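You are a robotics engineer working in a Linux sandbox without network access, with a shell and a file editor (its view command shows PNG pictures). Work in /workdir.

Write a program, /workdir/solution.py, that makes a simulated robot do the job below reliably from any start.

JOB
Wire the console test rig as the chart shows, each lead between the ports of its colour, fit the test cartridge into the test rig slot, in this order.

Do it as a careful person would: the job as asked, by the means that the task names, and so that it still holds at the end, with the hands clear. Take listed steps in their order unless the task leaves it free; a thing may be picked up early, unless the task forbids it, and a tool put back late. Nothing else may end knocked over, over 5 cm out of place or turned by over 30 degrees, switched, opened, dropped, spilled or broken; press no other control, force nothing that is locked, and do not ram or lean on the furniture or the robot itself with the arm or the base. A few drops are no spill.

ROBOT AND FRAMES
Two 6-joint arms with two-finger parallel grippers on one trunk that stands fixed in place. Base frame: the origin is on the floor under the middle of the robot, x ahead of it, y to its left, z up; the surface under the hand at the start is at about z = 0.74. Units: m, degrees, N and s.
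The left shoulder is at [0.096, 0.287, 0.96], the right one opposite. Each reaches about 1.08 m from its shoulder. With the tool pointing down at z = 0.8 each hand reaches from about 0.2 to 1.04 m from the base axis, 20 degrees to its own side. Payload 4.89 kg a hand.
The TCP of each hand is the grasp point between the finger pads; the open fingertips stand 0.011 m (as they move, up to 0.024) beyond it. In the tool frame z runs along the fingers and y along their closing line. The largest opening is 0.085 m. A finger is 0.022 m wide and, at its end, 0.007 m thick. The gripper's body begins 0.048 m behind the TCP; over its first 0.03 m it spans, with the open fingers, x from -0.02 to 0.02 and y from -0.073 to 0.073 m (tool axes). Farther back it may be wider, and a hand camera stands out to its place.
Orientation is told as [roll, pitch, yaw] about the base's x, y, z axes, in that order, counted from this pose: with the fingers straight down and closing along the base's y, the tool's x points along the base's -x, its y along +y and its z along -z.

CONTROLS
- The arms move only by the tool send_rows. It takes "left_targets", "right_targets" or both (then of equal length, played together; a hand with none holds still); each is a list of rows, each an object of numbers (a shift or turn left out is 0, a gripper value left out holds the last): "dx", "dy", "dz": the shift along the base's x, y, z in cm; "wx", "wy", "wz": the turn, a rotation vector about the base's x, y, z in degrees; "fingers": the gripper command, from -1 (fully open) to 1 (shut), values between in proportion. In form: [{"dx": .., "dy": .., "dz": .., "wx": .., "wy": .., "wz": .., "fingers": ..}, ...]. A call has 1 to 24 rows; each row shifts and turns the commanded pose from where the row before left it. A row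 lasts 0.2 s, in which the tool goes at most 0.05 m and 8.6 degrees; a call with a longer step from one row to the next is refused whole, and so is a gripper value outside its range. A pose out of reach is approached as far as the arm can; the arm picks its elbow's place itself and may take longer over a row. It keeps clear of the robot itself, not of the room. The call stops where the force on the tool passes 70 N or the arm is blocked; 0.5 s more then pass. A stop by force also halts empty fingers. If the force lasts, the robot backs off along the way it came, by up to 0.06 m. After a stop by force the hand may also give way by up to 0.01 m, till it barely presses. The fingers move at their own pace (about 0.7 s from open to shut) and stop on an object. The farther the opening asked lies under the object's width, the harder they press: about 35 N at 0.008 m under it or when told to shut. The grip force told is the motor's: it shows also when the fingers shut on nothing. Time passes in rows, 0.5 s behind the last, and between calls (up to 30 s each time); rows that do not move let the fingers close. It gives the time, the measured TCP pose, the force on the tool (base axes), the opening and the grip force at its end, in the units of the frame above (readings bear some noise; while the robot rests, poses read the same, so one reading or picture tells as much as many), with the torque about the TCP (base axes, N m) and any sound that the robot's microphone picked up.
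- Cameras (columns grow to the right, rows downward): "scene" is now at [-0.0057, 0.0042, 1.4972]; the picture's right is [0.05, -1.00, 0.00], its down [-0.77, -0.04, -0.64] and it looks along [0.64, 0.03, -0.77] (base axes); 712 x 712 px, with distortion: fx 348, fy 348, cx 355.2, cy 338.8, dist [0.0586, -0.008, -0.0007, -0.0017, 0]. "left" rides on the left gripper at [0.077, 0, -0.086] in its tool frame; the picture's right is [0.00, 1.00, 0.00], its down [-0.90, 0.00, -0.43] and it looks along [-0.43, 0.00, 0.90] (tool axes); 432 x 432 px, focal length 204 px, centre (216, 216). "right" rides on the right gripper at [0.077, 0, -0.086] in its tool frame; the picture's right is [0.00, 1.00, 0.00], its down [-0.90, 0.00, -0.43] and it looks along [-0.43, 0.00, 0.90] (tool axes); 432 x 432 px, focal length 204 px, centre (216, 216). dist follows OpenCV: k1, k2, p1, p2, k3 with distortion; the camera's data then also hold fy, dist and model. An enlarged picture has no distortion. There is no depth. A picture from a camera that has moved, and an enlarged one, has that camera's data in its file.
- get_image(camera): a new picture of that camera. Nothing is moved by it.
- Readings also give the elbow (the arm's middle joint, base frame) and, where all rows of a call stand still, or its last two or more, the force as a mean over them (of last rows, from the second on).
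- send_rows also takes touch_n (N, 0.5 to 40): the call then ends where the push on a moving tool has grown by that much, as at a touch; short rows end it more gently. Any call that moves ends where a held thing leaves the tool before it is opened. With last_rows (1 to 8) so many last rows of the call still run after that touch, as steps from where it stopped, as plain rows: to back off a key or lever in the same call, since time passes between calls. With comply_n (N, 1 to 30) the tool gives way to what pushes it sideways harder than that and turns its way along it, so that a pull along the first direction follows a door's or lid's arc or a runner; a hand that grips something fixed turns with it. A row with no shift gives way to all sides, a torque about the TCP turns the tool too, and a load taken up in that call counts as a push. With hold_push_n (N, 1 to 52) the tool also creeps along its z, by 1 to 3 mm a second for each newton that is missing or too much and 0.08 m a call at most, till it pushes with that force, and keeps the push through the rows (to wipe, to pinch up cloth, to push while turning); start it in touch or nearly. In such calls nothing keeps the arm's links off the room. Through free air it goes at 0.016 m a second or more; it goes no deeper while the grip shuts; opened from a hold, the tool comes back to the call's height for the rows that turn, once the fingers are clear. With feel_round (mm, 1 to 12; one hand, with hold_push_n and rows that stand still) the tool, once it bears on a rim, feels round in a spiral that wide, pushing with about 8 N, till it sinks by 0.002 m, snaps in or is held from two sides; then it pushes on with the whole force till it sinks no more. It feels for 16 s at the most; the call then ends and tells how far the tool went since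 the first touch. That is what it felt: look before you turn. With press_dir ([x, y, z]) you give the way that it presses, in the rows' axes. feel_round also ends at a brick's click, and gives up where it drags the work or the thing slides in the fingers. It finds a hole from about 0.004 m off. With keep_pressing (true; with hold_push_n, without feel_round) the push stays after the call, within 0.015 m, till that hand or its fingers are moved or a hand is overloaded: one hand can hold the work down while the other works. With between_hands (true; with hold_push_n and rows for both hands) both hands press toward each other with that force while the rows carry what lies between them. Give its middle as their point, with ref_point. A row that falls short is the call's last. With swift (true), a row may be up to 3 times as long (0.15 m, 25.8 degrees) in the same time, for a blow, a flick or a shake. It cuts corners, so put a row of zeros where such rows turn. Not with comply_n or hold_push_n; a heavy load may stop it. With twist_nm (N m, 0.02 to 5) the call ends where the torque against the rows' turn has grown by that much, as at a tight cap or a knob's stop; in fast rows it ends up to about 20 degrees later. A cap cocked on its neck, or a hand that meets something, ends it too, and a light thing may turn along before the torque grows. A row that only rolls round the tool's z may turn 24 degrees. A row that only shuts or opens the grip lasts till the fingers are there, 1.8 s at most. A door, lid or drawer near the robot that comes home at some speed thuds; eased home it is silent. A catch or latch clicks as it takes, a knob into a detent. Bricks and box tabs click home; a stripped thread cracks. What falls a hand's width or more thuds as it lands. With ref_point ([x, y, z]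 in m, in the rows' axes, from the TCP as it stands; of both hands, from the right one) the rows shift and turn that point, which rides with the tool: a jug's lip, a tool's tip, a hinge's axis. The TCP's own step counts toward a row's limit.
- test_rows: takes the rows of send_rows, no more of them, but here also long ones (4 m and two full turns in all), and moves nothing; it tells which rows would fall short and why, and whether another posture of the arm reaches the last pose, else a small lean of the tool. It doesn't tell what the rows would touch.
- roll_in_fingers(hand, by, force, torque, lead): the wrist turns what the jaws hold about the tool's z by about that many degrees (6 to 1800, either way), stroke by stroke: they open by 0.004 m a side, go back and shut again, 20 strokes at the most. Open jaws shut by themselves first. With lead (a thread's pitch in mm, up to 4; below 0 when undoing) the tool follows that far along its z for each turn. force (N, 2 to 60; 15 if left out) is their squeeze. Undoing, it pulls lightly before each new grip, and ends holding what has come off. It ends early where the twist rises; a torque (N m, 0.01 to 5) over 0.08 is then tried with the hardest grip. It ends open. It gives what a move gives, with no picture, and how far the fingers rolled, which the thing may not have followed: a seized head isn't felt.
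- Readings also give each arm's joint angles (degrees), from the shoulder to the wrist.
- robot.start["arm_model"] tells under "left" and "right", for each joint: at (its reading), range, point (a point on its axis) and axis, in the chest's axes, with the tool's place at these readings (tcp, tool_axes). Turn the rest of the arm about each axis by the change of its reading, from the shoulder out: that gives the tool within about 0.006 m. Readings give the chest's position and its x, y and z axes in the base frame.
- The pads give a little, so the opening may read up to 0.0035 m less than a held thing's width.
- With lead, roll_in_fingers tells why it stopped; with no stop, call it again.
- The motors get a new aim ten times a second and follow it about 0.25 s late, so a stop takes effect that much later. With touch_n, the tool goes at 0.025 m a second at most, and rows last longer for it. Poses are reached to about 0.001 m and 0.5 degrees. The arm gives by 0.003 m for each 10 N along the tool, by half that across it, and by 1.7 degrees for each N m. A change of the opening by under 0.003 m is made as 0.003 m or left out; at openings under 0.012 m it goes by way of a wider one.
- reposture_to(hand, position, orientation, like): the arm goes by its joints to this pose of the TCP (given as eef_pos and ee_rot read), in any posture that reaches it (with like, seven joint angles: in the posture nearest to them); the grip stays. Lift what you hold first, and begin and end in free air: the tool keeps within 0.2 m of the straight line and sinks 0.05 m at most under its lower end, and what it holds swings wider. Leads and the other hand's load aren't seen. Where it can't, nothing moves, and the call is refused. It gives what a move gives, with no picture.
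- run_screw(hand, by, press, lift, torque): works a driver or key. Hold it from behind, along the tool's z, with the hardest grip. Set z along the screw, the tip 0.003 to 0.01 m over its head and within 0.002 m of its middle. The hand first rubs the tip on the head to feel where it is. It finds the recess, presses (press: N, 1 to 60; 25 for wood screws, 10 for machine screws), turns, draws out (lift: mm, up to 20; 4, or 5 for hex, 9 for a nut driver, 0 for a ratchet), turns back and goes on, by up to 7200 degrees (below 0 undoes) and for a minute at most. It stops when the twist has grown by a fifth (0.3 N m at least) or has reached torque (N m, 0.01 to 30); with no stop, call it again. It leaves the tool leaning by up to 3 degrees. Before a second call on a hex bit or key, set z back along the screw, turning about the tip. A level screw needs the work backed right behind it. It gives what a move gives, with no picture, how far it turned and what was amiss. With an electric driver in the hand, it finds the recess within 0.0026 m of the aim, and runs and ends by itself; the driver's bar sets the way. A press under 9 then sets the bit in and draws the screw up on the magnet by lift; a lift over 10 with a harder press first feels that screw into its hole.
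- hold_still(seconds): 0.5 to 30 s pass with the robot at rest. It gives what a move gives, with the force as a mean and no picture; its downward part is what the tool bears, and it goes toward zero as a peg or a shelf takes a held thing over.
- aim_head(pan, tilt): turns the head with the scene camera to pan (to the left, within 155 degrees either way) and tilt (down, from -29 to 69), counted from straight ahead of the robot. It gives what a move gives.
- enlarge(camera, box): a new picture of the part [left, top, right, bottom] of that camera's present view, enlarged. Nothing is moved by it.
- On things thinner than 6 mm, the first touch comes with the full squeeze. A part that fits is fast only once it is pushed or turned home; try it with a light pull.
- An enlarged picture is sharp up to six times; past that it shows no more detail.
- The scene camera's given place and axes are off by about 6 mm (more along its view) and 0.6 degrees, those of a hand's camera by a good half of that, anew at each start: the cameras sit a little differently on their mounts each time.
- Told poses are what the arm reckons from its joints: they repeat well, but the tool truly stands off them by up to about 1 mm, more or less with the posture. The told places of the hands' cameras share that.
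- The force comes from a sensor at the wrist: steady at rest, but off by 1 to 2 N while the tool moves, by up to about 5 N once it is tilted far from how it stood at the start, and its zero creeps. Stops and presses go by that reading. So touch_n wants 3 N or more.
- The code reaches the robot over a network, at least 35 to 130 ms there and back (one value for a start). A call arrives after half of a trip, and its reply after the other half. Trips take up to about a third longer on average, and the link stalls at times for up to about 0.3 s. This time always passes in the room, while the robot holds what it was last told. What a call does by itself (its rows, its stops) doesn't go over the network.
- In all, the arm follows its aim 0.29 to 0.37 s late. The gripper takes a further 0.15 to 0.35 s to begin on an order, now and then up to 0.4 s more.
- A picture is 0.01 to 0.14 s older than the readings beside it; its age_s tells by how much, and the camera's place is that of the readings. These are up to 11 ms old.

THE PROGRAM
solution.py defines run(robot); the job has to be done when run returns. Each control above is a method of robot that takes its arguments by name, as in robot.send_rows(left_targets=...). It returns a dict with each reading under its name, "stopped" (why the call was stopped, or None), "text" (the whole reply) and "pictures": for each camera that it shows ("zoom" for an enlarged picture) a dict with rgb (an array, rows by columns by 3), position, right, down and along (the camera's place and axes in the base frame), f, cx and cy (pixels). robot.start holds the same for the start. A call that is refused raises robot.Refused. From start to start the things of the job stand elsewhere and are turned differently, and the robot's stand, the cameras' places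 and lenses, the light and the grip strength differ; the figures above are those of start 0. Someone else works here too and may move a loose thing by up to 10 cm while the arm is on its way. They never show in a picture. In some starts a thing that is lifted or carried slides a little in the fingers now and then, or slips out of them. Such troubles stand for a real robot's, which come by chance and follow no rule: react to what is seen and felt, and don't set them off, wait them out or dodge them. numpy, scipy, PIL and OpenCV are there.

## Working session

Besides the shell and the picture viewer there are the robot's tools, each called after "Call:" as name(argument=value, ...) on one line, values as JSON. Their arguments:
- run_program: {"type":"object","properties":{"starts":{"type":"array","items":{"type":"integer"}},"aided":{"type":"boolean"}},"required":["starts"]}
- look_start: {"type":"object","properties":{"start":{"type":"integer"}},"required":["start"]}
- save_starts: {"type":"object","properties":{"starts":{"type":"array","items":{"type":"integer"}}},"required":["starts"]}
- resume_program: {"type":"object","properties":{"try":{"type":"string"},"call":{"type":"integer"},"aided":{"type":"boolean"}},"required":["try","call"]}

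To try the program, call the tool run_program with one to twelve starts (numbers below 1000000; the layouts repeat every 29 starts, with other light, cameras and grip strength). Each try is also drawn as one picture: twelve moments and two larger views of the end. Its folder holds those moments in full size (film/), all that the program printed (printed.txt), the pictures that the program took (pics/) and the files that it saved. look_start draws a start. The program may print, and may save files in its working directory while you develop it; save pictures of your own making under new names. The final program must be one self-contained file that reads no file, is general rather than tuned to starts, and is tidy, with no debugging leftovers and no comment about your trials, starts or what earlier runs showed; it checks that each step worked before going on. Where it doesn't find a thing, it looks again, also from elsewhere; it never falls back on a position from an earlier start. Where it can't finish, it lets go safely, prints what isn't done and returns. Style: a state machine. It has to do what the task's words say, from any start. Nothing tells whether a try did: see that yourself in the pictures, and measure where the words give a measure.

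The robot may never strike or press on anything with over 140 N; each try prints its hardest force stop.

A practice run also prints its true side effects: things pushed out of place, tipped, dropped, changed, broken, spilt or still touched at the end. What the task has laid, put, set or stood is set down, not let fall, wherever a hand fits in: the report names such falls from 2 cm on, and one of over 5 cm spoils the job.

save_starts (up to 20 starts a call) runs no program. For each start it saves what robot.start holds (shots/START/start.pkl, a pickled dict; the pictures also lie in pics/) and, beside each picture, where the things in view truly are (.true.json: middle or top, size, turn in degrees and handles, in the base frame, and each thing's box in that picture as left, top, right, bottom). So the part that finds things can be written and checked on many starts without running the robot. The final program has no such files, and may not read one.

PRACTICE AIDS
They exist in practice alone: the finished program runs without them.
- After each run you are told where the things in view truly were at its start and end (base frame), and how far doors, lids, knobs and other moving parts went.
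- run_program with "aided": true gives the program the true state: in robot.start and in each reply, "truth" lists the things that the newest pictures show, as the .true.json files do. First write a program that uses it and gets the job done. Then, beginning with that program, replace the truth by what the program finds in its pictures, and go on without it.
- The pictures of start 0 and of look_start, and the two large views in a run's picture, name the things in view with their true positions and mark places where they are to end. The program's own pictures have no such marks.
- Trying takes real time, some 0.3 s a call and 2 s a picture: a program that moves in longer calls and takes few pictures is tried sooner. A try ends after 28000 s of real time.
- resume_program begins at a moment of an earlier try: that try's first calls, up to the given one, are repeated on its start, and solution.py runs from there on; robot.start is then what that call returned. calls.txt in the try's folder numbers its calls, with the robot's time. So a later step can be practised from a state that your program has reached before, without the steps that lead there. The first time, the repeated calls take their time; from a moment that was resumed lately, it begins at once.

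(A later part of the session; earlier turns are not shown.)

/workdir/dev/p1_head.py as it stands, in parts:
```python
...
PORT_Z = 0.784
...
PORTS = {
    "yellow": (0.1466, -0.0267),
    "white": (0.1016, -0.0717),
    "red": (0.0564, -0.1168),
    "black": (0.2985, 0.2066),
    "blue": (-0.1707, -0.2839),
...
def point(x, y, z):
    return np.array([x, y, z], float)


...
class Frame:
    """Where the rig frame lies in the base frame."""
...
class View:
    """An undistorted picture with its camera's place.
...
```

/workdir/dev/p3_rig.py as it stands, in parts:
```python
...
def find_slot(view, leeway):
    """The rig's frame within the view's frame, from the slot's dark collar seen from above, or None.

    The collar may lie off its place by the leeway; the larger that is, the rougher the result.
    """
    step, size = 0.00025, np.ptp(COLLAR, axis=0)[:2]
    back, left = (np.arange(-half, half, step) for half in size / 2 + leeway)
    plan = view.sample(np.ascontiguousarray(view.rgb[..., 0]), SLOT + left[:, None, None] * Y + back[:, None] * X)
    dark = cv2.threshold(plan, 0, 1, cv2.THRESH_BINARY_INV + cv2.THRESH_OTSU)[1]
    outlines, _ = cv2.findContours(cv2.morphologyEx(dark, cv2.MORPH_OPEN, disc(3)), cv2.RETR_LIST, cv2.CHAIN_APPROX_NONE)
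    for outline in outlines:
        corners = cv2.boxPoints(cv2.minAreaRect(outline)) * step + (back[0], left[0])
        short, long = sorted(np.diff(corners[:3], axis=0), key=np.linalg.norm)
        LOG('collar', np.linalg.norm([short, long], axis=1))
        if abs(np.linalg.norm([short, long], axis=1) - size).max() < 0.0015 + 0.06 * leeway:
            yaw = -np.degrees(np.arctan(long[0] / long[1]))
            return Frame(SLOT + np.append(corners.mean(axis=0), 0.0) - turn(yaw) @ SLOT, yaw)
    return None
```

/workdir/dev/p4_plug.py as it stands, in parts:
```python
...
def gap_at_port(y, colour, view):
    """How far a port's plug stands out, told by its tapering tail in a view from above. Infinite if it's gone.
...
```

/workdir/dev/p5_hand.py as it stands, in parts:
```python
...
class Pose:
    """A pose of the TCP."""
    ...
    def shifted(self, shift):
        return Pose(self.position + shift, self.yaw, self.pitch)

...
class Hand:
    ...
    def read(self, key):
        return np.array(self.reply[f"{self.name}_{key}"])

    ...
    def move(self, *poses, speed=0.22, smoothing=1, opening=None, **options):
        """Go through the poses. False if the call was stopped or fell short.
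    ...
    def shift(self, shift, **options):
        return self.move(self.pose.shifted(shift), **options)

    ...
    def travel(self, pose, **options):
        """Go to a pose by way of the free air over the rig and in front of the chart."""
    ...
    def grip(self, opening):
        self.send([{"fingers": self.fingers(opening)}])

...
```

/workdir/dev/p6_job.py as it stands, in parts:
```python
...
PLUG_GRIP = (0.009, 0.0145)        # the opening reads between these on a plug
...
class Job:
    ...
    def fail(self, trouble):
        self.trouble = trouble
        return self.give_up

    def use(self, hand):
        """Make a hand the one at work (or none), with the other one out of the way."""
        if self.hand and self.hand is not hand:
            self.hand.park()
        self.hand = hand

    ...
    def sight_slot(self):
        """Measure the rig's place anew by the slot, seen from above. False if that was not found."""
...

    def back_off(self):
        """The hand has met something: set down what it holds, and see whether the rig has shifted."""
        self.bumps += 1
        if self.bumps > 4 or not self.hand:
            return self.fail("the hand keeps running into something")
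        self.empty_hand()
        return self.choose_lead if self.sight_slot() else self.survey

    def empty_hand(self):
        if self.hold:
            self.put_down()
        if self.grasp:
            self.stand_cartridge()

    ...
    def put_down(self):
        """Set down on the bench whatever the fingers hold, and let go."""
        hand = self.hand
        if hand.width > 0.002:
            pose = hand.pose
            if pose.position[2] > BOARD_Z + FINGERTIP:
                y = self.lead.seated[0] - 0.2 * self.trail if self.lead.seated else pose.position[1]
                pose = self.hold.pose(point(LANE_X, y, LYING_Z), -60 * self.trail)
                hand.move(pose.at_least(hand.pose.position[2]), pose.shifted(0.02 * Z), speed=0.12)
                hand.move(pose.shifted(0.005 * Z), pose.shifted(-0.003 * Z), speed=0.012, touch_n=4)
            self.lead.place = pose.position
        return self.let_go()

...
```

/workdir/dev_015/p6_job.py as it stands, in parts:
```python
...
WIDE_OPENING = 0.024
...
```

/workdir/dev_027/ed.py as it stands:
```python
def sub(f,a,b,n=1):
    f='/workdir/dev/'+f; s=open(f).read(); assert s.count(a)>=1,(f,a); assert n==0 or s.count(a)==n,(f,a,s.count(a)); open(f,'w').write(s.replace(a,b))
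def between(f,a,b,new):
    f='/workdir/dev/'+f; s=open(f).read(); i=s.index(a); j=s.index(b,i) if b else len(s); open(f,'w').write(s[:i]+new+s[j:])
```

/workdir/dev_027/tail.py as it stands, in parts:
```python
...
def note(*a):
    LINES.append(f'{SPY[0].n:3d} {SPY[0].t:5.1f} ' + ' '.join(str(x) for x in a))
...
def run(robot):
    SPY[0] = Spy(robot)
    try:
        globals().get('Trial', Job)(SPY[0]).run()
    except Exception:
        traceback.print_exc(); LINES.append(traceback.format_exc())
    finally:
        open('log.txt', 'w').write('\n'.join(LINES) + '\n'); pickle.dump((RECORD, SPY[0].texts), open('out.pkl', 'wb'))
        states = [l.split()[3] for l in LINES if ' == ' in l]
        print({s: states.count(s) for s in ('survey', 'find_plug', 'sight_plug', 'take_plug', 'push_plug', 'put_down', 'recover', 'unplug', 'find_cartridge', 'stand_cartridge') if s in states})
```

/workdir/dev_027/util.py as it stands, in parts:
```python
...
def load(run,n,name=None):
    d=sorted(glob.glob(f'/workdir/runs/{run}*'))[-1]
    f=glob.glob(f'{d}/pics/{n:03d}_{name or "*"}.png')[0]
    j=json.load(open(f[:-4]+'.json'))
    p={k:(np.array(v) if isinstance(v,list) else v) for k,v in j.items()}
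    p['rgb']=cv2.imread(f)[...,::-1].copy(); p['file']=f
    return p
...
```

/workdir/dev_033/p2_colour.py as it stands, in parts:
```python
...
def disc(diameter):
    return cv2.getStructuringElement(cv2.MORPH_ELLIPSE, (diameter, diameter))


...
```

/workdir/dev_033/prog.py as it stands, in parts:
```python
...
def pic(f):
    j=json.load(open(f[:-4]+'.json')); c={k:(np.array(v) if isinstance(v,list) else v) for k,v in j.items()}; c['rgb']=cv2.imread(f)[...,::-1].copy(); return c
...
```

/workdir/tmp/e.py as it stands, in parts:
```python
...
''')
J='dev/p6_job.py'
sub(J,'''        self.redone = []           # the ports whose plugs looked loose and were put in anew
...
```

```bash
cd /workdir && python3 - <<'E'
exec(open('dev/ed.py').read())
between('p6_job.py','    def back_off(self):','    def empty_hand','''    def back_off(self):
        """The hand has met something: set down what it holds, and see whether the rig has shifted."""
        self.bumps += 1
        if self.bumps > 4:
            return self.fail("the hand keeps running into something")
        self.empty_hand()
        is_begun = self.hand and any(lead.seated for lead in self.leads)
        return self.choose_lead if is_begun and self.sight_slot() else self.survey

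''')
sub('p6_job.py','''        if hand.width > 0.002:
            pose = hand.pose''','''        if 0.002 < hand.width < PLUG_GRIP[1]:
            pose = hand.pose''')
sub('p3_rig.py','''    dark = cv2.threshold(plan, 0, 1, cv2.THRESH_BINARY_INV + cv2.THRESH_OTSU)[1]
    outlines, _ = cv2.findContours(cv2.morphologyEx(dark, cv2.MORPH_OPEN, disc(3)), cv2.RETR_LIST, cv2.CHAIN_APPROX_NONE)
    for outline in outlines:''','''    _, dark = cv2.threshold(plan, 0, 1, cv2.THRESH_BINARY_INV + cv2.THRESH_OTSU)
    dark = cv2.morphologyEx(dark, cv2.MORPH_OPEN, disc(3))
    for outline in cv2.findContours(dark, cv2.RETR_LIST, cv2.CHAIN_APPROX_NONE)[0]:''')
sub('tail.py',"'unplug', 'find_cartridge'","'unplug', 'back_off', 'find_cartridge'")
E
cat > dev/x9.py <<'E'

class Trial(Job):
    """The rig is shoved aside once, without the program being told."""
    def __init__(s, robot):
        super().__init__(robot)
        s.rng = r = np.random.default_rng(int(robot.start['pictures']['scene']['rgb'].sum()))
        s.when = int(r.choice([0, 1, 2, 4, 5, 7, 9, 10])); s.far = r.uniform(0.02, 0.08); s.x = r.uniform(0.03, 0.07)
        print('PLAN', s.when, round(s.far, 3), round(s.x, 3))
    def shove(s):
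        note('SABOTAGE shove', s.when, s.far); s.when = None
        was = s.hand; s.use(s.hands[1]); h = s.hand
        pose = Pose(point(s.x, -0.465, 0.771), 90.0, 20.0)
        h.travel(pose.shifted(0.03 * Z), opening=0.0); h.move(pose, touch_n=4)
        try: h.shift((0.015 + s.far) * Y, speed=0.03)
        except Bump: note('shove force', h.read('force'))
        for step in (-0.02 * Y, 0.1 * Z):
            try: h.shift(step, speed=0.05)
            except Bump: pass
        h.grip(WIDE_OPENING); s.use(was)
    def choose_lead(s):
        if s.when == sum(len(l.seated) for l in s.leads): s.shove()
        return super().choose_lead()
E
cat > dev/wtest7.py <<'E'
exec(open('/workdir/dev/prog.py').read())
from multiprocessing import Pool
W=pickle.load(open('/workdir/tmp/wset2.pkl','rb'))
def one(w):
    f,o,yaw,m,mid,truth=w; v=View(pic(f),Frame(o,yaw),m); out=[]
    for col,ys in PORTS.items():
        for y in ys:
            if abs(y-mid)<0.07:
                there=True if truth is None else any(abs(t[1]-y)<0.006 and abs(t[2]-PORT_Z)<0.006 for t in truth)
                out.append([f[14:],col,y,there,gap_at_port(y,col,v)])
    least=np.clip(min(o[4] for o in out),0,.005)
    return [o+[o[4]>least+.004] for o in out]
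with Pool(8) as p: R=sum(p.map(one,W),[])
print(len(R)); 
for r in R:
    if r[3]==r[5]: print(r)
E
python3 dev/wtest7.py; dev/build.sh dev/x8.py
```

```text
873
['028_start435/pics/304_zoom.png', 'red', 0.0564, True, inf, np.True_]
['033_start607/pics/315_zoom.png', 'blue', -0.2839, True, np.float64(0.00749999999999999), np.True_]
1880 solution.py
```

Call:
run_program(starts=[581,583,591,605,610,611,613,615,617,620,623,626], aided=true)

```text
start 581: the program ran to its end; ended at 629 s after 368 calls; force stops 0; side effects: none; picture: runs/034_start581/film.png
truly, at the start (base frame, m): patch lead middle [0.447, 0.495, 0.743]; power plug middle [0.543, 0.497, 0.746], turned -101.0 degrees; power plug middle [0.535, 0.456, 0.746], turned -101.0 degrees; patch lead middle [0.506, 0.551, 0.743]; phono plug middle [0.598, 0.572, 0.746], turned -90.0 degrees; phono plug middle [0.598, 0.53, 0.746], turned -90.0 degrees; patch lead middle [0.759, 0.477, 0.743]; phono plug middle [0.821, 0.549, 0.746], turned -54.0 degrees; phono plug middle [0.846, 0.516, 0.746], turned -54.0 degrees; patch lead middle [0.557, -0.486, 0.743]; phono plug middle [0.651, -0.506, 0.746], turned -114.0 degrees; phono plug middle [0.634, -0.544, 0.746], turned -114.0 degrees; patch lead middle [0.436, -0.583, 0.743]; monitor plug middle [0.53, -0.557, 0.746], turned -86.0 degrees; monitor plug middle [0.533, -0.599, 0.746], turned -86.0 degrees; test cartridge middle [0.627, 0.387, 0.785], turned -2.0 degrees
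truly, at the end (base frame, m): patch lead middle [0.491, 0.249, 0.762]; power plug middle [0.581, 0.293, 0.784], turned -92.0 degrees; power plug middle [0.578, 0.201, 0.784], turned -92.0 degrees; patch lead middle [0.493, -0.033, 0.763]; phono plug middle [0.574, 0.051, 0.784], turned -91.0 degrees; phono plug middle [0.569, -0.122, 0.784], turned -93.0 degrees; patch lead middle [0.496, 0.062, 0.789]; phono plug middle [0.571, -0.032, 0.784], turned -93.0 degrees; phono plug middle [0.576, 0.141, 0.784], turned 89.0 degrees; patch lead middle [0.535, 0.01, 0.776]; phono plug middle [0.57, -0.077, 0.784], turned -92.0 degrees; phono plug middle [0.575, 0.096, 0.784], turned -94.0 degrees; patch lead middle [0.478, -0.238, 0.778]; monitor plug middle [0.57, -0.176, 0.784], turned 89.0 degrees; monitor plug middle [0.567, -0.289, 0.784], turned -92.0 degrees; test cartridge middle [0.627, 0.387, 0.785], turned -2.0 degrees
PLAN ('yellow', 'lane') both blue
Done: the rig is wired and the cartridge is fitted.
{'survey': 1, 'find_plug': 15, 'sight_plug': 13, 'take_plug': 13, 'push_plug': 13, 'recover': 3, 'unplug': 2, 'find_cartridge': 1}

start 583: the program ran to its end; ended at 635 s after 368 calls; force stops 0; side effects: none; picture: runs/034_start583/film.png
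truly, at the start (base frame, m): patch lead middle [0.438, 0.438, 0.743]; power plug middle [0.534, 0.436, 0.746], turned -104.0 degrees; power plug middle [0.524, 0.395, 0.746], turned -104.0 degrees; patch lead middle [0.497, 0.507, 0.743]; phono plug middle [0.59, 0.526, 0.746], turned -92.0 degrees; phono plug middle [0.589, 0.484, 0.746], turned -92.0 degrees; patch lead middle [0.742, 0.358, 0.746]; phono plug middle [0.793, 0.338, 0.746], turned -79.0 degrees; phono plug middle [0.8, 0.297, 0.746], turned -79.0 degrees; patch lead middle [0.485, -0.556, 0.743]; phono plug middle [0.575, -0.524, 0.746], turned -83.0 degrees; phono plug middle [0.58, -0.566, 0.746], turned -83.0 degrees; patch lead middle [0.628, -0.609, 0.743]; monitor plug middle [0.704, -0.548, 0.746], turned -64.0 degrees; monitor plug middle [0.723, -0.586, 0.746], turned -64.0 degrees; test cartridge middle [0.641, 0.339, 0.785], turned 1.0 degrees
truly, at the end (base frame, m): patch lead middle [0.513, 0.195, 0.768]; power plug middle [0.6, 0.243, 0.783], turned -89.0 degrees; power plug middle [0.602, 0.151, 0.784], turned 91.0 degrees; patch lead middle [0.529, -0.087, 0.763]; phono plug middle [0.605, 0.001, 0.784], turned -87.0 degrees; phono plug middle [0.609, -0.171, 0.784], turned -90.0 degrees; patch lead middle [0.528, 0.012, 0.773]; phono plug middle [0.604, 0.091, 0.784], turned -87.0 degrees; phono plug middle [0.607, -0.081, 0.784], turned -89.0 degrees; patch lead middle [0.527, -0.038, 0.772]; phono plug middle [0.608, -0.126, 0.784], turned -90.0 degrees; phono plug middle [0.605, 0.046, 0.784], turned 92.0 degrees; patch lead middle [0.573, -0.27, 0.762]; monitor plug middle [0.616, -0.338, 0.784], turned -89.0 degrees; monitor plug middle [0.611, -0.225, 0.784], turned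 -89.0 degrees; test cartridge middle [0.642, 0.339, 0.785], turned 1.0 degrees
PLAN ('red', 'second') both black
Done: the rig is wired and the cartridge is fitted.
{'survey': 1, 'find_plug': 17, 'sight_plug': 15, 'take_plug': 13, 'push_plug': 13, 'recover': 3, 'unplug': 2, 'find_cartridge': 1}

start 591: the program ran to its end; ended at 868 s after 472 calls; force stops 0; side effects: none; picture: runs/034_start591/film.png
truly, at the start (base frame, m): patch lead middle [0.478, 0.557, 0.745]; power plug middle [0.559, 0.62, 0.746], turned -62.0 degrees; power plug middle [0.574, 0.555, 0.746], turned -75.0 degrees; patch lead middle [0.545, 0.613, 0.743]; phono plug middle [0.638, 0.629, 0.746], turned -94.0 degrees; phono plug middle [0.637, 0.587, 0.746], turned -91.0 degrees; patch lead middle [0.771, 0.462, 0.747]; phono plug middle [0.821, 0.459, 0.746], turned -60.0 degrees; phono plug middle [0.842, 0.423, 0.746], turned -60.0 degrees; patch lead middle [0.454, -0.459, 0.743]; phono plug middle [0.541, -0.419, 0.746], turned -75.0 degrees; phono plug middle [0.548, -0.459, 0.746], turned -80.0 degrees; patch lead middle [0.465, -0.523, 0.743]; monitor plug middle [0.561, -0.511, 0.746], turned -94.0 degrees; monitor plug middle [0.559, -0.552, 0.746], turned -95.0 degrees; test cartridge middle [0.666, 0.445, 0.785], turned -4.0 degrees
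truly, at the end (base frame, m): patch lead middle [0.525, 0.312, 0.762]; power plug middle [0.616, 0.353, 0.783], turned -93.0 degrees; power plug middle [0.611, 0.262, 0.784], turned -94.0 degrees; patch lead middle [0.518, 0.03, 0.763]; phono plug middle [0.601, 0.111, 0.784], turned -93.0 degrees; phono plug middle [0.59, -0.061, 0.784], turned -95.0 degrees; patch lead middle [0.561, 0.129, 0.78]; phono plug middle [0.596, 0.029, 0.784], turned -95.0 degrees; phono plug middle [0.606, 0.2, 0.784], turned -90.0 degrees; patch lead middle [0.52, 0.07, 0.763]; phono plug middle [0.604, 0.156, 0.783], turned -92.0 degrees; phono plug middle [0.593, -0.016, 0.784], turned -94.0 degrees; patch lead middle [0.496, -0.162, 0.783]; monitor plug middle [0.582, -0.228, 0.784], turned -94.0 degrees; monitor plug middle [0.589, -0.115, 0.784], turned -95.0 degrees; test cartridge middle [0.666, 0.445, 0.785], turned -4.0 degrees
PLAN ('yellow', 'second') one white
Done: the rig is wired and the cartridge is fitted.
{'survey': 1, 'find_plug': 20, 'sight_plug': 15, 'take_plug': 14, 'push_plug': 19, 'put_down': 2, 'recover': 2, 'unplug': 5, 'find_cartridge': 1}

start 605: the program ran to its end; ended at 584 s after 347 calls; force stops 0; side effects: none; picture: runs/034_start605/film.png
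truly, at the start (base frame, m): patch lead middle [0.471, 0.437, 0.743]; power plug middle [0.556, 0.483, 0.746], turned -75.0 degrees; power plug middle [0.567, 0.442, 0.746], turned -75.0 degrees; patch lead middle [0.553, 0.561, 0.743]; phono plug middle [0.647, 0.575, 0.746], turned -94.0 degrees; phono plug middle [0.644, 0.533, 0.746], turned -94.0 degrees; patch lead middle [0.854, 0.433, 0.743]; phono plug middle [0.944, 0.404, 0.746], turned -120.0 degrees; phono plug middle [0.923, 0.368, 0.746], turned -120.0 degrees; patch lead middle [0.493, -0.493, 0.743]; phono plug middle [0.588, -0.484, 0.746], turned -97.0 degrees; phono plug middle [0.582, -0.526, 0.746], turned -97.0 degrees; patch lead middle [0.63, -0.552, 0.743]; monitor plug middle [0.723, -0.518, 0.746], turned -87.0 degrees; monitor plug middle [0.726, -0.56, 0.746], turned -87.0 degrees; test cartridge middle [0.7, 0.373, 0.785], turned -3.0 degrees
truly, at the end (base frame, m): patch lead middle [0.56, 0.238, 0.762]; power plug middle [0.651, 0.28, 0.783], turned -93.0 degrees; power plug middle [0.646, 0.188, 0.784], turned -94.0 degrees; patch lead middle [0.553, -0.043, 0.762]; phono plug middle [0.636, 0.038, 0.784], turned -93.0 degrees; phono plug middle [0.626, -0.134, 0.784], turned -94.0 degrees; patch lead middle [0.557, 0.046, 0.766]; phono plug middle [0.642, 0.128, 0.784], turned -93.0 degrees; phono plug middle [0.631, -0.044, 0.784], turned -94.0 degrees; patch lead middle [0.597, -0.001, 0.776]; phono plug middle [0.628, -0.089, 0.783], turned -94.0 degrees; phono plug middle [0.639, 0.084, 0.784], turned -96.0 degrees; patch lead middle [0.534, -0.238, 0.772]; monitor plug middle [0.625, -0.188, 0.784], turned -94.0 degrees; monitor plug middle [0.618, -0.301, 0.784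], turned 86.0 degrees; test cartridge middle [0.7, 0.372, 0.785], turned -3.0 degrees
PLAN ('blue', 'lane') both black
Done: the rig is wired and the cartridge is fitted.
{'survey': 1, 'find_plug': 13, 'sight_plug': 13, 'take_plug': 13, 'push_plug': 13, 'recover': 3, 'unplug': 2, 'find_cartridge': 1}

start 610: the program ran to its end; ended at 514 s after 305 calls; force stops 0; side effects: none; picture: runs/034_start610/film.png
truly, at the start (base frame, m): patch lead middle [0.447, 0.495, 0.743]; power plug middle [0.543, 0.497, 0.746], turned -101.0 degrees; power plug middle [0.535, 0.456, 0.746], turned -101.0 degrees; patch lead middle [0.506, 0.551, 0.743]; phono plug middle [0.598, 0.572, 0.746], turned -90.0 degrees; phono plug middle [0.598, 0.53, 0.746], turned -90.0 degrees; patch lead middle [0.759, 0.477, 0.743]; phono plug middle [0.821, 0.549, 0.746], turned -54.0 degrees; phono plug middle [0.846, 0.516, 0.746], turned -54.0 degrees; patch lead middle [0.557, -0.486, 0.743]; phono plug middle [0.651, -0.506, 0.746], turned -114.0 degrees; phono plug middle [0.634, -0.544, 0.746], turned -114.0 degrees; patch lead middle [0.436, -0.583, 0.743]; monitor plug middle [0.53, -0.557, 0.746], turned -86.0 degrees; monitor plug middle [0.533, -0.599, 0.746], turned -86.0 degrees; test cartridge middle [0.627, 0.387, 0.785], turned -2.0 degrees
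truly, at the end (base frame, m): patch lead middle [0.491, 0.249, 0.762]; power plug middle [0.581, 0.293, 0.783], turned -92.0 degrees; power plug middle [0.578, 0.201, 0.783], turned -91.0 degrees; patch lead middle [0.493, -0.033, 0.765]; phono plug middle [0.569, -0.121, 0.784], turned 87.0 degrees; phono plug middle [0.574, 0.05, 0.784], turned 88.0 degrees; patch lead middle [0.493, 0.051, 0.77]; phono plug middle [0.576, 0.14, 0.784], turned -90.0 degrees; phono plug middle [0.571, -0.032, 0.784], turned -92.0 degrees; patch lead middle [0.496, 0.019, 0.774]; phono plug middle [0.57, -0.077, 0.784], turned -93.0 degrees; phono plug middle [0.575, 0.096, 0.784], turned 90.0 degrees; patch lead middle [0.478, -0.224, 0.783]; monitor plug middle [0.567, -0.289, 0.784], turned -92.0 degrees; monitor plug middle [0.57, -0.176, 0.784], turned 88.0 degrees; test cartridge middle [0.627, 0.386, 0.785], turned -2.0 degrees
PLAN ('red', 'lane') false blue
Done: the rig is wired and the cartridge is fitted.
{'survey': 1, 'find_plug': 11, 'sight_plug': 11, 'take_plug': 11, 'push_plug': 13, 'recover': 1, 'unplug': 1, 'find_cartridge': 1}

start 611: the program ran to its end; ended at 743 s after 412 calls; force stops 0; side effects: none; picture: runs/034_start611/film.png
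truly, at the start (base frame, m): patch lead middle [0.597, 0.512, 0.743]; power plug middle [0.688, 0.541, 0.746], turned -85.0 degrees; power plug middle [0.692, 0.499, 0.746], turned -85.0 degrees; patch lead middle [0.606, 0.604, 0.743]; phono plug middle [0.698, 0.628, 0.746], turned -88.0 degrees; phono plug middle [0.7, 0.586, 0.746], turned -88.0 degrees; patch lead middle [0.896, 0.516, 0.743]; phono plug middle [0.991, 0.516, 0.746], turned -103.0 degrees; phono plug middle [0.982, 0.475, 0.746], turned -103.0 degrees; patch lead middle [0.551, -0.465, 0.743]; phono plug middle [0.644, -0.442, 0.746], turned -88.0 degrees; phono plug middle [0.645, -0.483, 0.746], turned -88.0 degrees; patch lead middle [0.713, -0.468, 0.743]; monitor plug middle [0.807, -0.444, 0.746], turned -118.0 degrees; monitor plug middle [0.787, -0.481, 0.746], turned -118.0 degrees; test cartridge middle [0.733, 0.428, 0.785], turned 0.0 degrees
truly, at the end (base frame, m): patch lead middle [0.603, 0.292, 0.77]; power plug middle [0.689, 0.241, 0.783], turned -90.0 degrees; power plug middle [0.69, 0.333, 0.784], turned 83.0 degrees; patch lead middle [0.622, 0.005, 0.773]; phono plug middle [0.688, -0.082, 0.784], turned -92.0 degrees; phono plug middle [0.689, 0.09, 0.784], turned -89.0 degrees; patch lead middle [0.611, 0.094, 0.76]; phono plug middle [0.688, 0.18, 0.783], turned -89.0 degrees; phono plug middle [0.688, 0.008, 0.784], turned -92.0 degrees; patch lead middle [0.617, 0.051, 0.796]; phono plug middle [0.688, -0.037, 0.784], turned -85.0 degrees; phono plug middle [0.689, 0.136, 0.784], turned -90.0 degrees; patch lead middle [0.609, -0.203, 0.769]; monitor plug middle [0.69, -0.136, 0.784], turned -90.0 degrees; monitor plug middle [0.69, -0.249, 0.784], turned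 -91.0 degrees; test cartridge middle [0.733, 0.428, 0.785], turned 0.0 degrees
PLAN ('white', 'lane') one black
Done: the rig is wired and the cartridge is fitted.
{'survey': 1, 'find_plug': 17, 'sight_plug': 13, 'take_plug': 13, 'push_plug': 17, 'put_down': 1, 'recover': 2, 'unplug': 4, 'find_cartridge': 1}

start 613: the program ran to its end; ended at 441 s after 320 calls; force stops 0; side effects: rig red lead a on the floor; rig red lead b on the floor; picture: runs/034_start613/film.png
truly, at the start (base frame, m): patch lead middle [0.668, 0.413, 0.743]; power plug middle [0.761, 0.421, 0.746], turned -99.0 degrees; power plug middle [0.761, 0.394, 0.746], turned -90.0 degrees; patch lead middle [0.663, 0.501, 0.743]; phono plug middle [0.755, 0.523, 0.746], turned -90.0 degrees; phono plug middle [0.756, 0.481, 0.746], turned -90.0 degrees; patch lead middle [0.77, 0.467, 0.743]; phono plug middle [0.863, 0.489, 0.746], turned -89.0 degrees; phono plug middle [0.863, 0.447, 0.746], turned -89.0 degrees; patch lead middle [0.597, -0.584, 0.743]; phono plug middle [0.674, -0.528, 0.746], turned -67.0 degrees; phono plug middle [0.691, -0.567, 0.746], turned -67.0 degrees; patch lead middle [0.725, -0.596, 0.743]; monitor plug middle [0.826, -0.592, 0.746], turned -114.0 degrees; monitor plug middle [0.809, -0.63, 0.746], turned -114.0 degrees; test cartridge middle [0.778, 0.315, 0.785], turned 2.0 degrees
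truly, at the end (base frame, m): patch lead middle [0.668, 0.413, 0.743]; power plug middle [0.761, 0.421, 0.746], turned -99.0 degrees; power plug middle [0.761, 0.394, 0.746], turned -90.0 degrees; patch lead middle [0.465, 0.629, 0.004]; phono plug middle [0.532, 0.696, 0.008], turned -48.0 degrees; phono plug middle [0.497, 0.706, 0.006], turned -11.0 degrees; patch lead middle [0.77, 0.467, 0.743]; phono plug middle [0.863, 0.489, 0.746], turned -90.0 degrees; phono plug middle [0.863, 0.447, 0.746], turned -89.0 degrees; patch lead middle [0.597, -0.584, 0.743]; phono plug middle [0.674, -0.528, 0.746], turned -67.0 degrees; phono plug middle [0.691, -0.567, 0.746], turned -67.0 degrees; patch lead middle [0.672, -0.3, 0.772]; monitor plug middle [0.764, -0.363, 0.784], turned -88.0 degrees; monitor plug middle [0.759, -0.25, 0.784], turned 92.0 degrees; test cartridge middle [0.778, 0.315, 0.785], turned 2.0 degrees
PLAN ('red', 'lifted') false black
Stopped, as no red plug could be found and taken. Not done: the red lead, the white lead, the yellow lead, the black lead, the cartridge.
{'survey': 1, 'find_plug': 7, 'sight_plug': 3, 'take_plug': 3, 'push_plug': 2, 'recover': 1}

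start 615: the program ran to its end; ended at 597 s after 344 calls; force stops 0; side effects: none; picture: runs/034_start615/film.png
truly, at the start (base frame, m): patch lead middle [0.49, 0.317, 0.743]; power plug middle [0.56, 0.382, 0.746], turned -60.0 degrees; power plug middle [0.581, 0.346, 0.746], turned -60.0 degrees; patch lead middle [0.415, 0.434, 0.743]; phono plug middle [0.504, 0.466, 0.746], turned -83.0 degrees; phono plug middle [0.509, 0.425, 0.746], turned -83.0 degrees; patch lead middle [0.78, 0.326, 0.743]; phono plug middle [0.874, 0.34, 0.746], turned -94.0 degrees; phono plug middle [0.871, 0.299, 0.746], turned -94.0 degrees; patch lead middle [0.557, -0.647, 0.743]; phono plug middle [0.633, -0.642, 0.746], turned -71.0 degrees; phono plug middle [0.647, -0.681, 0.746], turned -71.0 degrees; patch lead middle [0.413, -0.657, 0.742]; monitor plug middle [0.51, -0.652, 0.746], turned -99.0 degrees; monitor plug middle [0.504, -0.694, 0.746], turned -99.0 degrees; test cartridge middle [0.647, 0.269, 0.785], turned -3.0 degrees
truly, at the end (base frame, m): patch lead middle [0.509, 0.136, 0.763]; power plug middle [0.6, 0.176, 0.784], turned -93.0 degrees; power plug middle [0.595, 0.085, 0.784], turned -93.0 degrees; patch lead middle [0.51, -0.144, 0.781]; phono plug middle [0.579, -0.238, 0.784], turned -93.0 degrees; phono plug middle [0.587, -0.066, 0.784], turned -91.0 degrees; patch lead middle [0.508, -0.058, 0.766]; phono plug middle [0.592, 0.024, 0.784], turned -92.0 degrees; phono plug middle [0.583, -0.148, 0.784], turned -94.0 degrees; patch lead middle [0.513, -0.108, 0.772]; phono plug middle [0.581, -0.193, 0.784], turned -93.0 degrees; phono plug middle [0.589, -0.02, 0.783], turned 89.0 degrees; patch lead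 middle [0.486, -0.345, 0.763]; monitor plug middle [0.577, -0.292, 0.784], turned -93.0 degrees; monitor plug middle [0.573, -0.405, 0.784], turned -93.0 degrees; test cartridge middle [0.648, 0.269, 0.785], turned -3.0 degrees
PLAN ('black', 'second') one red
Done: the rig is wired and the cartridge is fitted.
{'survey': 1, 'find_plug': 14, 'sight_plug': 12, 'take_plug': 12, 'push_plug': 13, 'recover': 2, 'unplug': 3, 'find_cartridge': 1}

start 617: the program ran to its end; ended at 560 s after 323 calls; force stops 0; side effects: none; picture: runs/034_start617/film.png
truly, at the start (base frame, m): patch lead middle [0.562, 0.526, 0.743]; power plug middle [0.653, 0.556, 0.746], turned -85.0 degrees; power plug middle [0.657, 0.514, 0.746], turned -85.0 degrees; patch lead middle [0.459, 0.616, 0.742]; phono plug middle [0.554, 0.621, 0.746], turned -100.0 degrees; phono plug middle [0.547, 0.579, 0.746], turned -100.0 degrees; patch lead middle [0.779, 0.518, 0.743]; phono plug middle [0.859, 0.568, 0.746], turned -71.0 degrees; phono plug middle [0.874, 0.529, 0.746], turned -70.0 degrees; patch lead middle [0.686, -0.512, 0.743]; phono plug middle [0.779, -0.49, 0.746], turned -89.0 degrees; phono plug middle [0.779, -0.532, 0.746], turned -89.0 degrees; patch lead middle [0.615, -0.485, 0.745]; monitor plug middle [0.712, -0.471, 0.746], turned -94.0 degrees; monitor plug middle [0.709, -0.513, 0.746], turned -96.0 degrees; test cartridge middle [0.717, 0.424, 0.785], turned -8.0 degrees
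truly, at the end (base frame, m): patch lead middle [0.6, 0.316, 0.767]; power plug middle [0.648, 0.245, 0.784], turned -99.0 degrees; power plug middle [0.661, 0.336, 0.784], turned -97.0 degrees; patch lead middle [0.537, 0.021, 0.762]; phono plug middle [0.626, 0.096, 0.784], turned -97.0 degrees; phono plug middle [0.602, -0.074, 0.784], turned -99.0 degrees; patch lead middle [0.549, 0.111, 0.764]; phono plug middle [0.639, 0.185, 0.784], turned -97.0 degrees; phono plug middle [0.614, 0.015, 0.784], turned -99.0 degrees; patch lead middle [0.551, 0.064, 0.778]; phono plug middle [0.632, 0.14, 0.784], turned -96.0 degrees; phono plug middle [0.608, -0.03, 0.784], turned -104.0 degrees; patch lead middle [0.5, -0.173, 0.762]; monitor plug middle [0.596, -0.129, 0.784], turned -98.0 degrees; monitor plug middle [0.58, -0.24, 0.784], turned -98.0 degrees; test cartridge middle [0.717, 0.424, 0.785], turned -8.0 degrees
PLAN ('black', 'lifted') one white
Done: the rig is wired and the cartridge is fitted.
{'survey': 1, 'find_plug': 13, 'sight_plug': 12, 'take_plug': 12, 'push_plug': 12, 'recover': 2, 'unplug': 2, 'find_cartridge': 1}

start 620: the program ran to its end; ended at 547 s after 308 calls; force stops 0; side effects: none; picture: runs/034_start620/film.png
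truly, at the start (base frame, m): patch lead middle [0.478, 0.557, 0.745]; power plug middle [0.559, 0.62, 0.746], turned -62.0 degrees; power plug middle [0.574, 0.555, 0.746], turned -75.0 degrees; patch lead middle [0.545, 0.613, 0.743]; phono plug middle [0.638, 0.629, 0.746], turned -94.0 degrees; phono plug middle [0.637, 0.587, 0.746], turned -91.0 degrees; patch lead middle [0.771, 0.462, 0.747]; phono plug middle [0.821, 0.459, 0.746], turned -60.0 degrees; phono plug middle [0.842, 0.423, 0.746], turned -60.0 degrees; patch lead middle [0.454, -0.459, 0.743]; phono plug middle [0.541, -0.419, 0.746], turned -75.0 degrees; phono plug middle [0.548, -0.459, 0.746], turned -80.0 degrees; patch lead middle [0.465, -0.523, 0.743]; monitor plug middle [0.561, -0.511, 0.746], turned -94.0 degrees; monitor plug middle [0.559, -0.552, 0.746], turned -95.0 degrees; test cartridge middle [0.666, 0.445, 0.785], turned -4.0 degrees
truly, at the end (base frame, m): patch lead middle [0.525, 0.313, 0.763]; power plug middle [0.616, 0.353, 0.784], turned -93.0 degrees; power plug middle [0.611, 0.261, 0.784], turned -93.0 degrees; patch lead middle [0.517, 0.03, 0.762]; phono plug middle [0.601, 0.111, 0.783], turned -92.0 degrees; phono plug middle [0.59, -0.061, 0.784], turned -95.0 degrees; patch lead middle [0.577, 0.131, 0.797]; phono plug middle [0.596, 0.029, 0.784], turned -94.0 degrees; phono plug middle [0.607, 0.201, 0.784], turned -93.0 degrees; patch lead middle [0.568, 0.071, 0.775]; phono plug middle [0.593, -0.016, 0.784], turned -94.0 degrees; phono plug middle [0.604, 0.157, 0.784], turned -94.0 degrees; patch lead middle [0.496, -0.162, 0.784]; monitor plug middle [0.582, -0.228, 0.784], turned -94.0 degrees; monitor plug middle [0.589, -0.115, 0.784],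 turned -96.0 degrees; test cartridge middle [0.666, 0.445, 0.785], turned -4.0 degrees
PLAN ('white', 'second') false white
Done: the rig is wired and the cartridge is fitted.
{'survey': 1, 'find_plug': 12, 'sight_plug': 11, 'take_plug': 11, 'push_plug': 13, 'recover': 1, 'unplug': 1, 'find_cartridge': 1}

start 623: the program ran to its end; ended at 588 s after 328 calls; force stops 0; side effects: none; picture: runs/034_start623/film.png
truly, at the start (base frame, m): patch lead middle [0.52, 0.381, 0.743]; power plug middle [0.598, 0.435, 0.746], turned -68.0 degrees; power plug middle [0.614, 0.396, 0.746], turned -68.0 degrees; patch lead middle [0.494, 0.511, 0.743]; phono plug middle [0.588, 0.526, 0.746], turned -94.0 degrees; phono plug middle [0.585, 0.484, 0.746], turned -94.0 degrees; patch lead middle [0.756, 0.505, 0.743]; phono plug middle [0.85, 0.491, 0.746], turned -111.0 degrees; phono plug middle [0.836, 0.452, 0.746], turned -111.0 degrees; patch lead middle [0.542, -0.585, 0.743]; phono plug middle [0.628, -0.542, 0.746], turned -76.0 degrees; phono plug middle [0.638, -0.583, 0.746], turned -76.0 degrees; patch lead middle [0.64, -0.541, 0.743]; monitor plug middle [0.727, -0.586, 0.746], turned -105.0 degrees; test cartridge middle [0.619, 0.318, 0.785], turned 2.0 degrees; test rig slot middle [0.651, 0.056, 0.823], turned -88.0 degrees
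truly, at the end (base frame, m): patch lead middle [0.492, 0.172, 0.762]; power plug middle [0.579, 0.221, 0.784], turned -89.0 degrees; power plug middle [0.581, 0.13, 0.784], turned -88.0 degrees; patch lead middle [0.512, -0.109, 0.765]; phono plug middle [0.585, -0.021, 0.784], turned 92.0 degrees; phono plug middle [0.589, -0.193, 0.784], turned -90.0 degrees; patch lead middle [0.51, -0.011, 0.764]; phono plug middle [0.582, 0.069, 0.784], turned -87.0 degrees; phono plug middle [0.587, -0.103, 0.784], turned -90.0 degrees; patch lead middle [0.516, -0.076, 0.764]; phono plug middle [0.583, 0.024, 0.784], turned -87.0 degrees; phono plug middle [0.588, -0.148, 0.784], turned -89.0 degrees; patch lead middle [0.504, -0.312, 0.782]; monitor plug middle [0.596, -0.36, 0.784], turned 91.0 degrees; monitor plug middle [0.593, -0.247, 0.784], turned -88.0 degrees; test cartridge middle [0.619, 0.318, 0.785], turned 2.0 degrees
PLAN ('black', 'lifted') one red
Done: the rig is wired and the cartridge is fitted.
{'survey': 1, 'find_plug': 14, 'sight_plug': 12, 'take_plug': 12, 'push_plug': 12, 'recover': 2, 'unplug': 2, 'find_cartridge': 1}

start 626: the program ran to its end; ended at 495 s after 285 calls; force stops 0; side effects: none; picture: runs/034_start626/film.png
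truly, at the start (base frame, m): patch lead middle [0.435, 0.333, 0.743]; power plug middle [0.511, 0.391, 0.746], turned -66.0 degrees; power plug middle [0.529, 0.353, 0.746], turned -66.0 degrees; patch lead middle [0.44, 0.454, 0.743]; phono plug middle [0.533, 0.475, 0.746], turned -90.0 degrees; phono plug middle [0.533, 0.433, 0.746], turned -90.0 degrees; patch lead middle [0.737, 0.31, 0.743]; phono plug middle [0.81, 0.286, 0.746], turned -94.0 degrees; phono plug middle [0.807, 0.244, 0.746], turned -94.0 degrees; patch lead middle [0.403, -0.632, 0.743]; phono plug middle [0.489, -0.591, 0.746], turned -77.0 degrees; phono plug middle [0.499, -0.632, 0.746], turned -77.0 degrees; patch lead middle [0.587, -0.712, 0.743]; monitor plug middle [0.653, -0.639, 0.746], turned -54.0 degrees; monitor plug middle [0.677, -0.674, 0.746], turned -54.0 degrees; test cartridge middle [0.624, 0.283, 0.785], turned 0.0 degrees
truly, at the end (base frame, m): patch lead middle [0.493, 0.142, 0.762]; power plug middle [0.581, 0.188, 0.783], turned -90.0 degrees; power plug middle [0.581, 0.096, 0.784], turned -90.0 degrees; patch lead middle [0.503, -0.141, 0.762]; phono plug middle [0.581, -0.055, 0.784], turned -89.0 degrees; phono plug middle [0.581, -0.227, 0.784], turned -91.0 degrees; patch lead middle [0.503, -0.043, 0.767]; phono plug middle [0.581, 0.036, 0.784], turned -89.0 degrees; phono plug middle [0.581, -0.137, 0.784], turned -91.0 degrees; patch lead middle [0.5, -0.094, 0.768]; phono plug middle [0.581, -0.182, 0.784], turned 73.0 degrees; phono plug middle [0.581, -0.009, 0.784], turned 91.0 degrees; patch lead middle [0.493, -0.332, 0.778]; monitor plug middle [0.584, -0.394, 0.784], turned -90.0 degrees; monitor plug middle [0.584, -0.281, 0.784],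 turned 90.0 degrees; test cartridge middle [0.625, 0.283, 0.785], turned 0.0 degrees
PLAN ('white', 'lifted') false black
Done: the rig is wired and the cartridge is fitted.
{'survey': 1, 'find_plug': 11, 'sight_plug': 11, 'take_plug': 11, 'push_plug': 11, 'recover': 1, 'unplug': 1, 'find_cartridge': 1}
```

```bash
cd /workdir && grep -n "left the tool" runs/0*/log.txt | cut -c1-80; for s in 591 611 615 617 623; do echo "== $s"; awk '/SABOTAGE/{f=1} f' runs/034_start$s/log.txt | cut -c1-170 | grep -E "found|unplug \[|gaps.*(inf|[0-9][0-9]\.)|gripped|pushed|put_down|heard pop"; done; grep -B8 -A6 SLIP runs/034_start613/log.txt | cut -c1-200
```

```text
runs/013_start3/log.txt:11: 40  73.1 STOP stopped in row 4 (left hand): the held
runs/017_start4/log.txt:206:289 491.7 STOP stopped in row 5 (left hand): the hel
runs/018_start2/log.txt:207:288 498.3 STOP stopped in row 8 (left hand): the hel
runs/020_start67/log.txt:59: 89 149.3 STOP stopped in row 1 (left hand): the hel
runs/025_start21/log.txt:313:402 673.1 STOP stopped in row 1 (left hand): the he
== 591
401 753.8 heard pop
409 762.8 gaps [1.  inf 0.5]
412 767.9 unplug [-0.0001 -0.0002  0.0002] 0.0
415 770.8 found [] red
424 780.2 found ['(-0.042,-0.129,0.7460 y-56 p0.0 s0.92) room 0/0'] red
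427 786.5 unplug [-0.0006 -0.0003 -0.0009] 0.0126
428 788.9 heard pop
439 813.5 pushed  snap [ 2.2 -0.3 -0.6] [-0.5  2.1 -1.5]
444 820.7 found ['(-0.106,0.130,0.7460 y110 p0.0 s1.06) room 0/24'] None
450 831.0 gripped err[ 0.3 -0.1 -0.3] dyaw 0.2 dpitch -4.3 (true 0) footing [ 0. 24.] off [-0.1 -0.5  0.7] w 0.0118 hold [-16.2   0.   21.2] 9.6
459 845.1 pushed  snap [ 0.5 -0.4 -0. ] [-1.   1.2  0.4]
== 611
374 684.6 heard pop
378 689.9 gaps [0.5 inf]
381 695.7 unplug [ 0.0002  0.0001 -0.    ] 0.0
384 698.5 found ['(-0.025,0.305,0.7460 y29 p0.0 s1.04) room 0/24'] None
390 706.8 gripped err[0.7 3.9 1.1] dyaw 16.7 dpitch 5.4 (true 3) footing [ 0. 24.] off [0.1 0.1 0.4] w 0.0119 hold [-15.9   0.   23.1] 8.1
399 721.5 pushed  snap [ 0.9 -0.5 -0.3] [-2.9  0.3  1.2]
== 615
264 452.5 heard pop
270 459.1 gaps [inf 2.5 2. ]
273 464.1 unplug [ 0.0002 -0.0012  0.    ] 0.0
276 466.9 found ['(-0.027,0.063,0.7460 y43 p0.0 s1.06) room 0/24'] yellow
279 472.9 unplug [-0.0003  0.0003 -0.0002] 0.0124
280 475.2 heard pop
291 500.4 pushed  snap [-0.1  0.1 -0.2] [-2.1  0.1  0.1]
296 507.6 found ['(-0.125,0.114,0.7460 y83 p0.0 s0.87) room 0/0'] yellow
299 514.2 unplug [ 0.0002  0.0003 -0.0005] 0.0124
300 516.5 heard pop
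311 542.0 pushed  snap [0.7 0.1 0.1] [-3.  -0.2  0. ]
316 549.0 found ['(-0.114,0.317,0.7460 y80 p0.0 s1.05) room 0/24'] None
322 558.8 gripped err[ 0.2 -3.2 -2.1] dyaw -8.4 dpitch 2.4 (true -13) footing [ 0. 24.] off [ 0.8 -0.   2.5] w 0.0124 hold [-15.6   0.   22.9] 15.5
331 576.1 pushed  snap [ 2.   0.6 -0.4] [-1.6 -0.6  1.2]
== 617
264 460.2 heard pop
270 466.6 gaps [1.5 inf 1.5]
273 471.7 unplug [-0.0012  0.0004 -0.0005] 0.0
276 474.5 found ['(-0.018,0.109,0.7460 y22 p0.0 s1.00) room 0/24'] None
279 480.7 unplug [-0.0011  0.0002 -0.0001] 0.0123
280 482.9 heard pop
291 508.3 pushed  snap [ 0.9  0.9 -0.3] [-1.   0.3  0.1]
296 514.8 found ['(-0.121,0.386,0.7460 y93 p0.0 s1.07) room 0/24'] None
302 524.5 gripped err[ 0.2  1.  -0.8] dyaw -0.5 dpitch -1.5 (true 0) footing [ 0. 24.] off [-0.1 -0.5  1.2] w 0.0119 hold [-16.3   0.   21.6] 6.5
311 541.9 pushed  snap [ 1.6  0.7 -0.4] [-0.7 -0.3  0.7]
== 623
266 480.5 heard pop
274 490.2 gaps [1.5 inf 1.5]
277 495.6 unplug [-0.0004 -0.0016  0.0002] 0.0
280 498.6 found ['(-0.037,-0.110,0.7460 y-36 p0.0 s1.06) room 0/24'] None
283 505.2 unplug [-0.0007 -0.0002  0.0003] 0.0124
284 507.6 heard pop
295 533.0 pushed  snap [-0.3 -0.5  0.2] [-3.1  0.2  1.3]
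300 540.6 found ['(-0.139,0.132,0.7460 y84 p0.0 s1.07) room 0/24'] None
306 551.2 gripped err[ 0.9  1.1 -0.6] dyaw 0.3 dpitch -0.1 (true 0) footing [ 0. 24.] off [-0.6  0.5  0.5] w 0.0124 hold [-15.5   0.   20.7] 5.1
315 566.7 pushed  snap [ 1.9 -0.6 -0.3] [-2.   0.  -0.4]
 76 131.3 == find_plug red right
 79 137.3 found ['(0.028,0.560,0.7460 y-1 p0.0 s1.06) room 0/0', '(0.029,0.602,0.7460 y-2 p0.0 s1.05) room 0/24'] None
 79 137.3 == sight_plug red left
 81 139.1 close (0.029,0.601,0.7462 y-2 p0.7 s1.05) 1 1 err[ 1.3 -1.3  0.9] dyaw 0.4 dpitch 0.7 (true 0)
 81 139.1 == take_plug red left
 83 141.3 settle [ 0.4 -0.1  0.5] [ 0.2 -0.   0. ]
 85 145.0 gripped err[ 1.3 -1.3  0.9] dyaw 0.4 dpitch 0.7 (true 0) footing [ 0. 24.] off [-0.5 -0.1 -0.2] w 0.0125 hold [-16.5   0.   20.2] 5.0
 85 145.0 == lay_lead red left
 86 149.0 SLIP ('red', 'lifted') [-0.0082  0.6044  1.1187]
 87 150.3 heard thud, thud
 88 151.8 == recover red left
 89 153.4 == choose_lead red left
 89 153.4 == find_plug red left
 91 155.2 found [] None
 98 157.8 spot blue [-0.1034 -0.0504  0.746 ]
```

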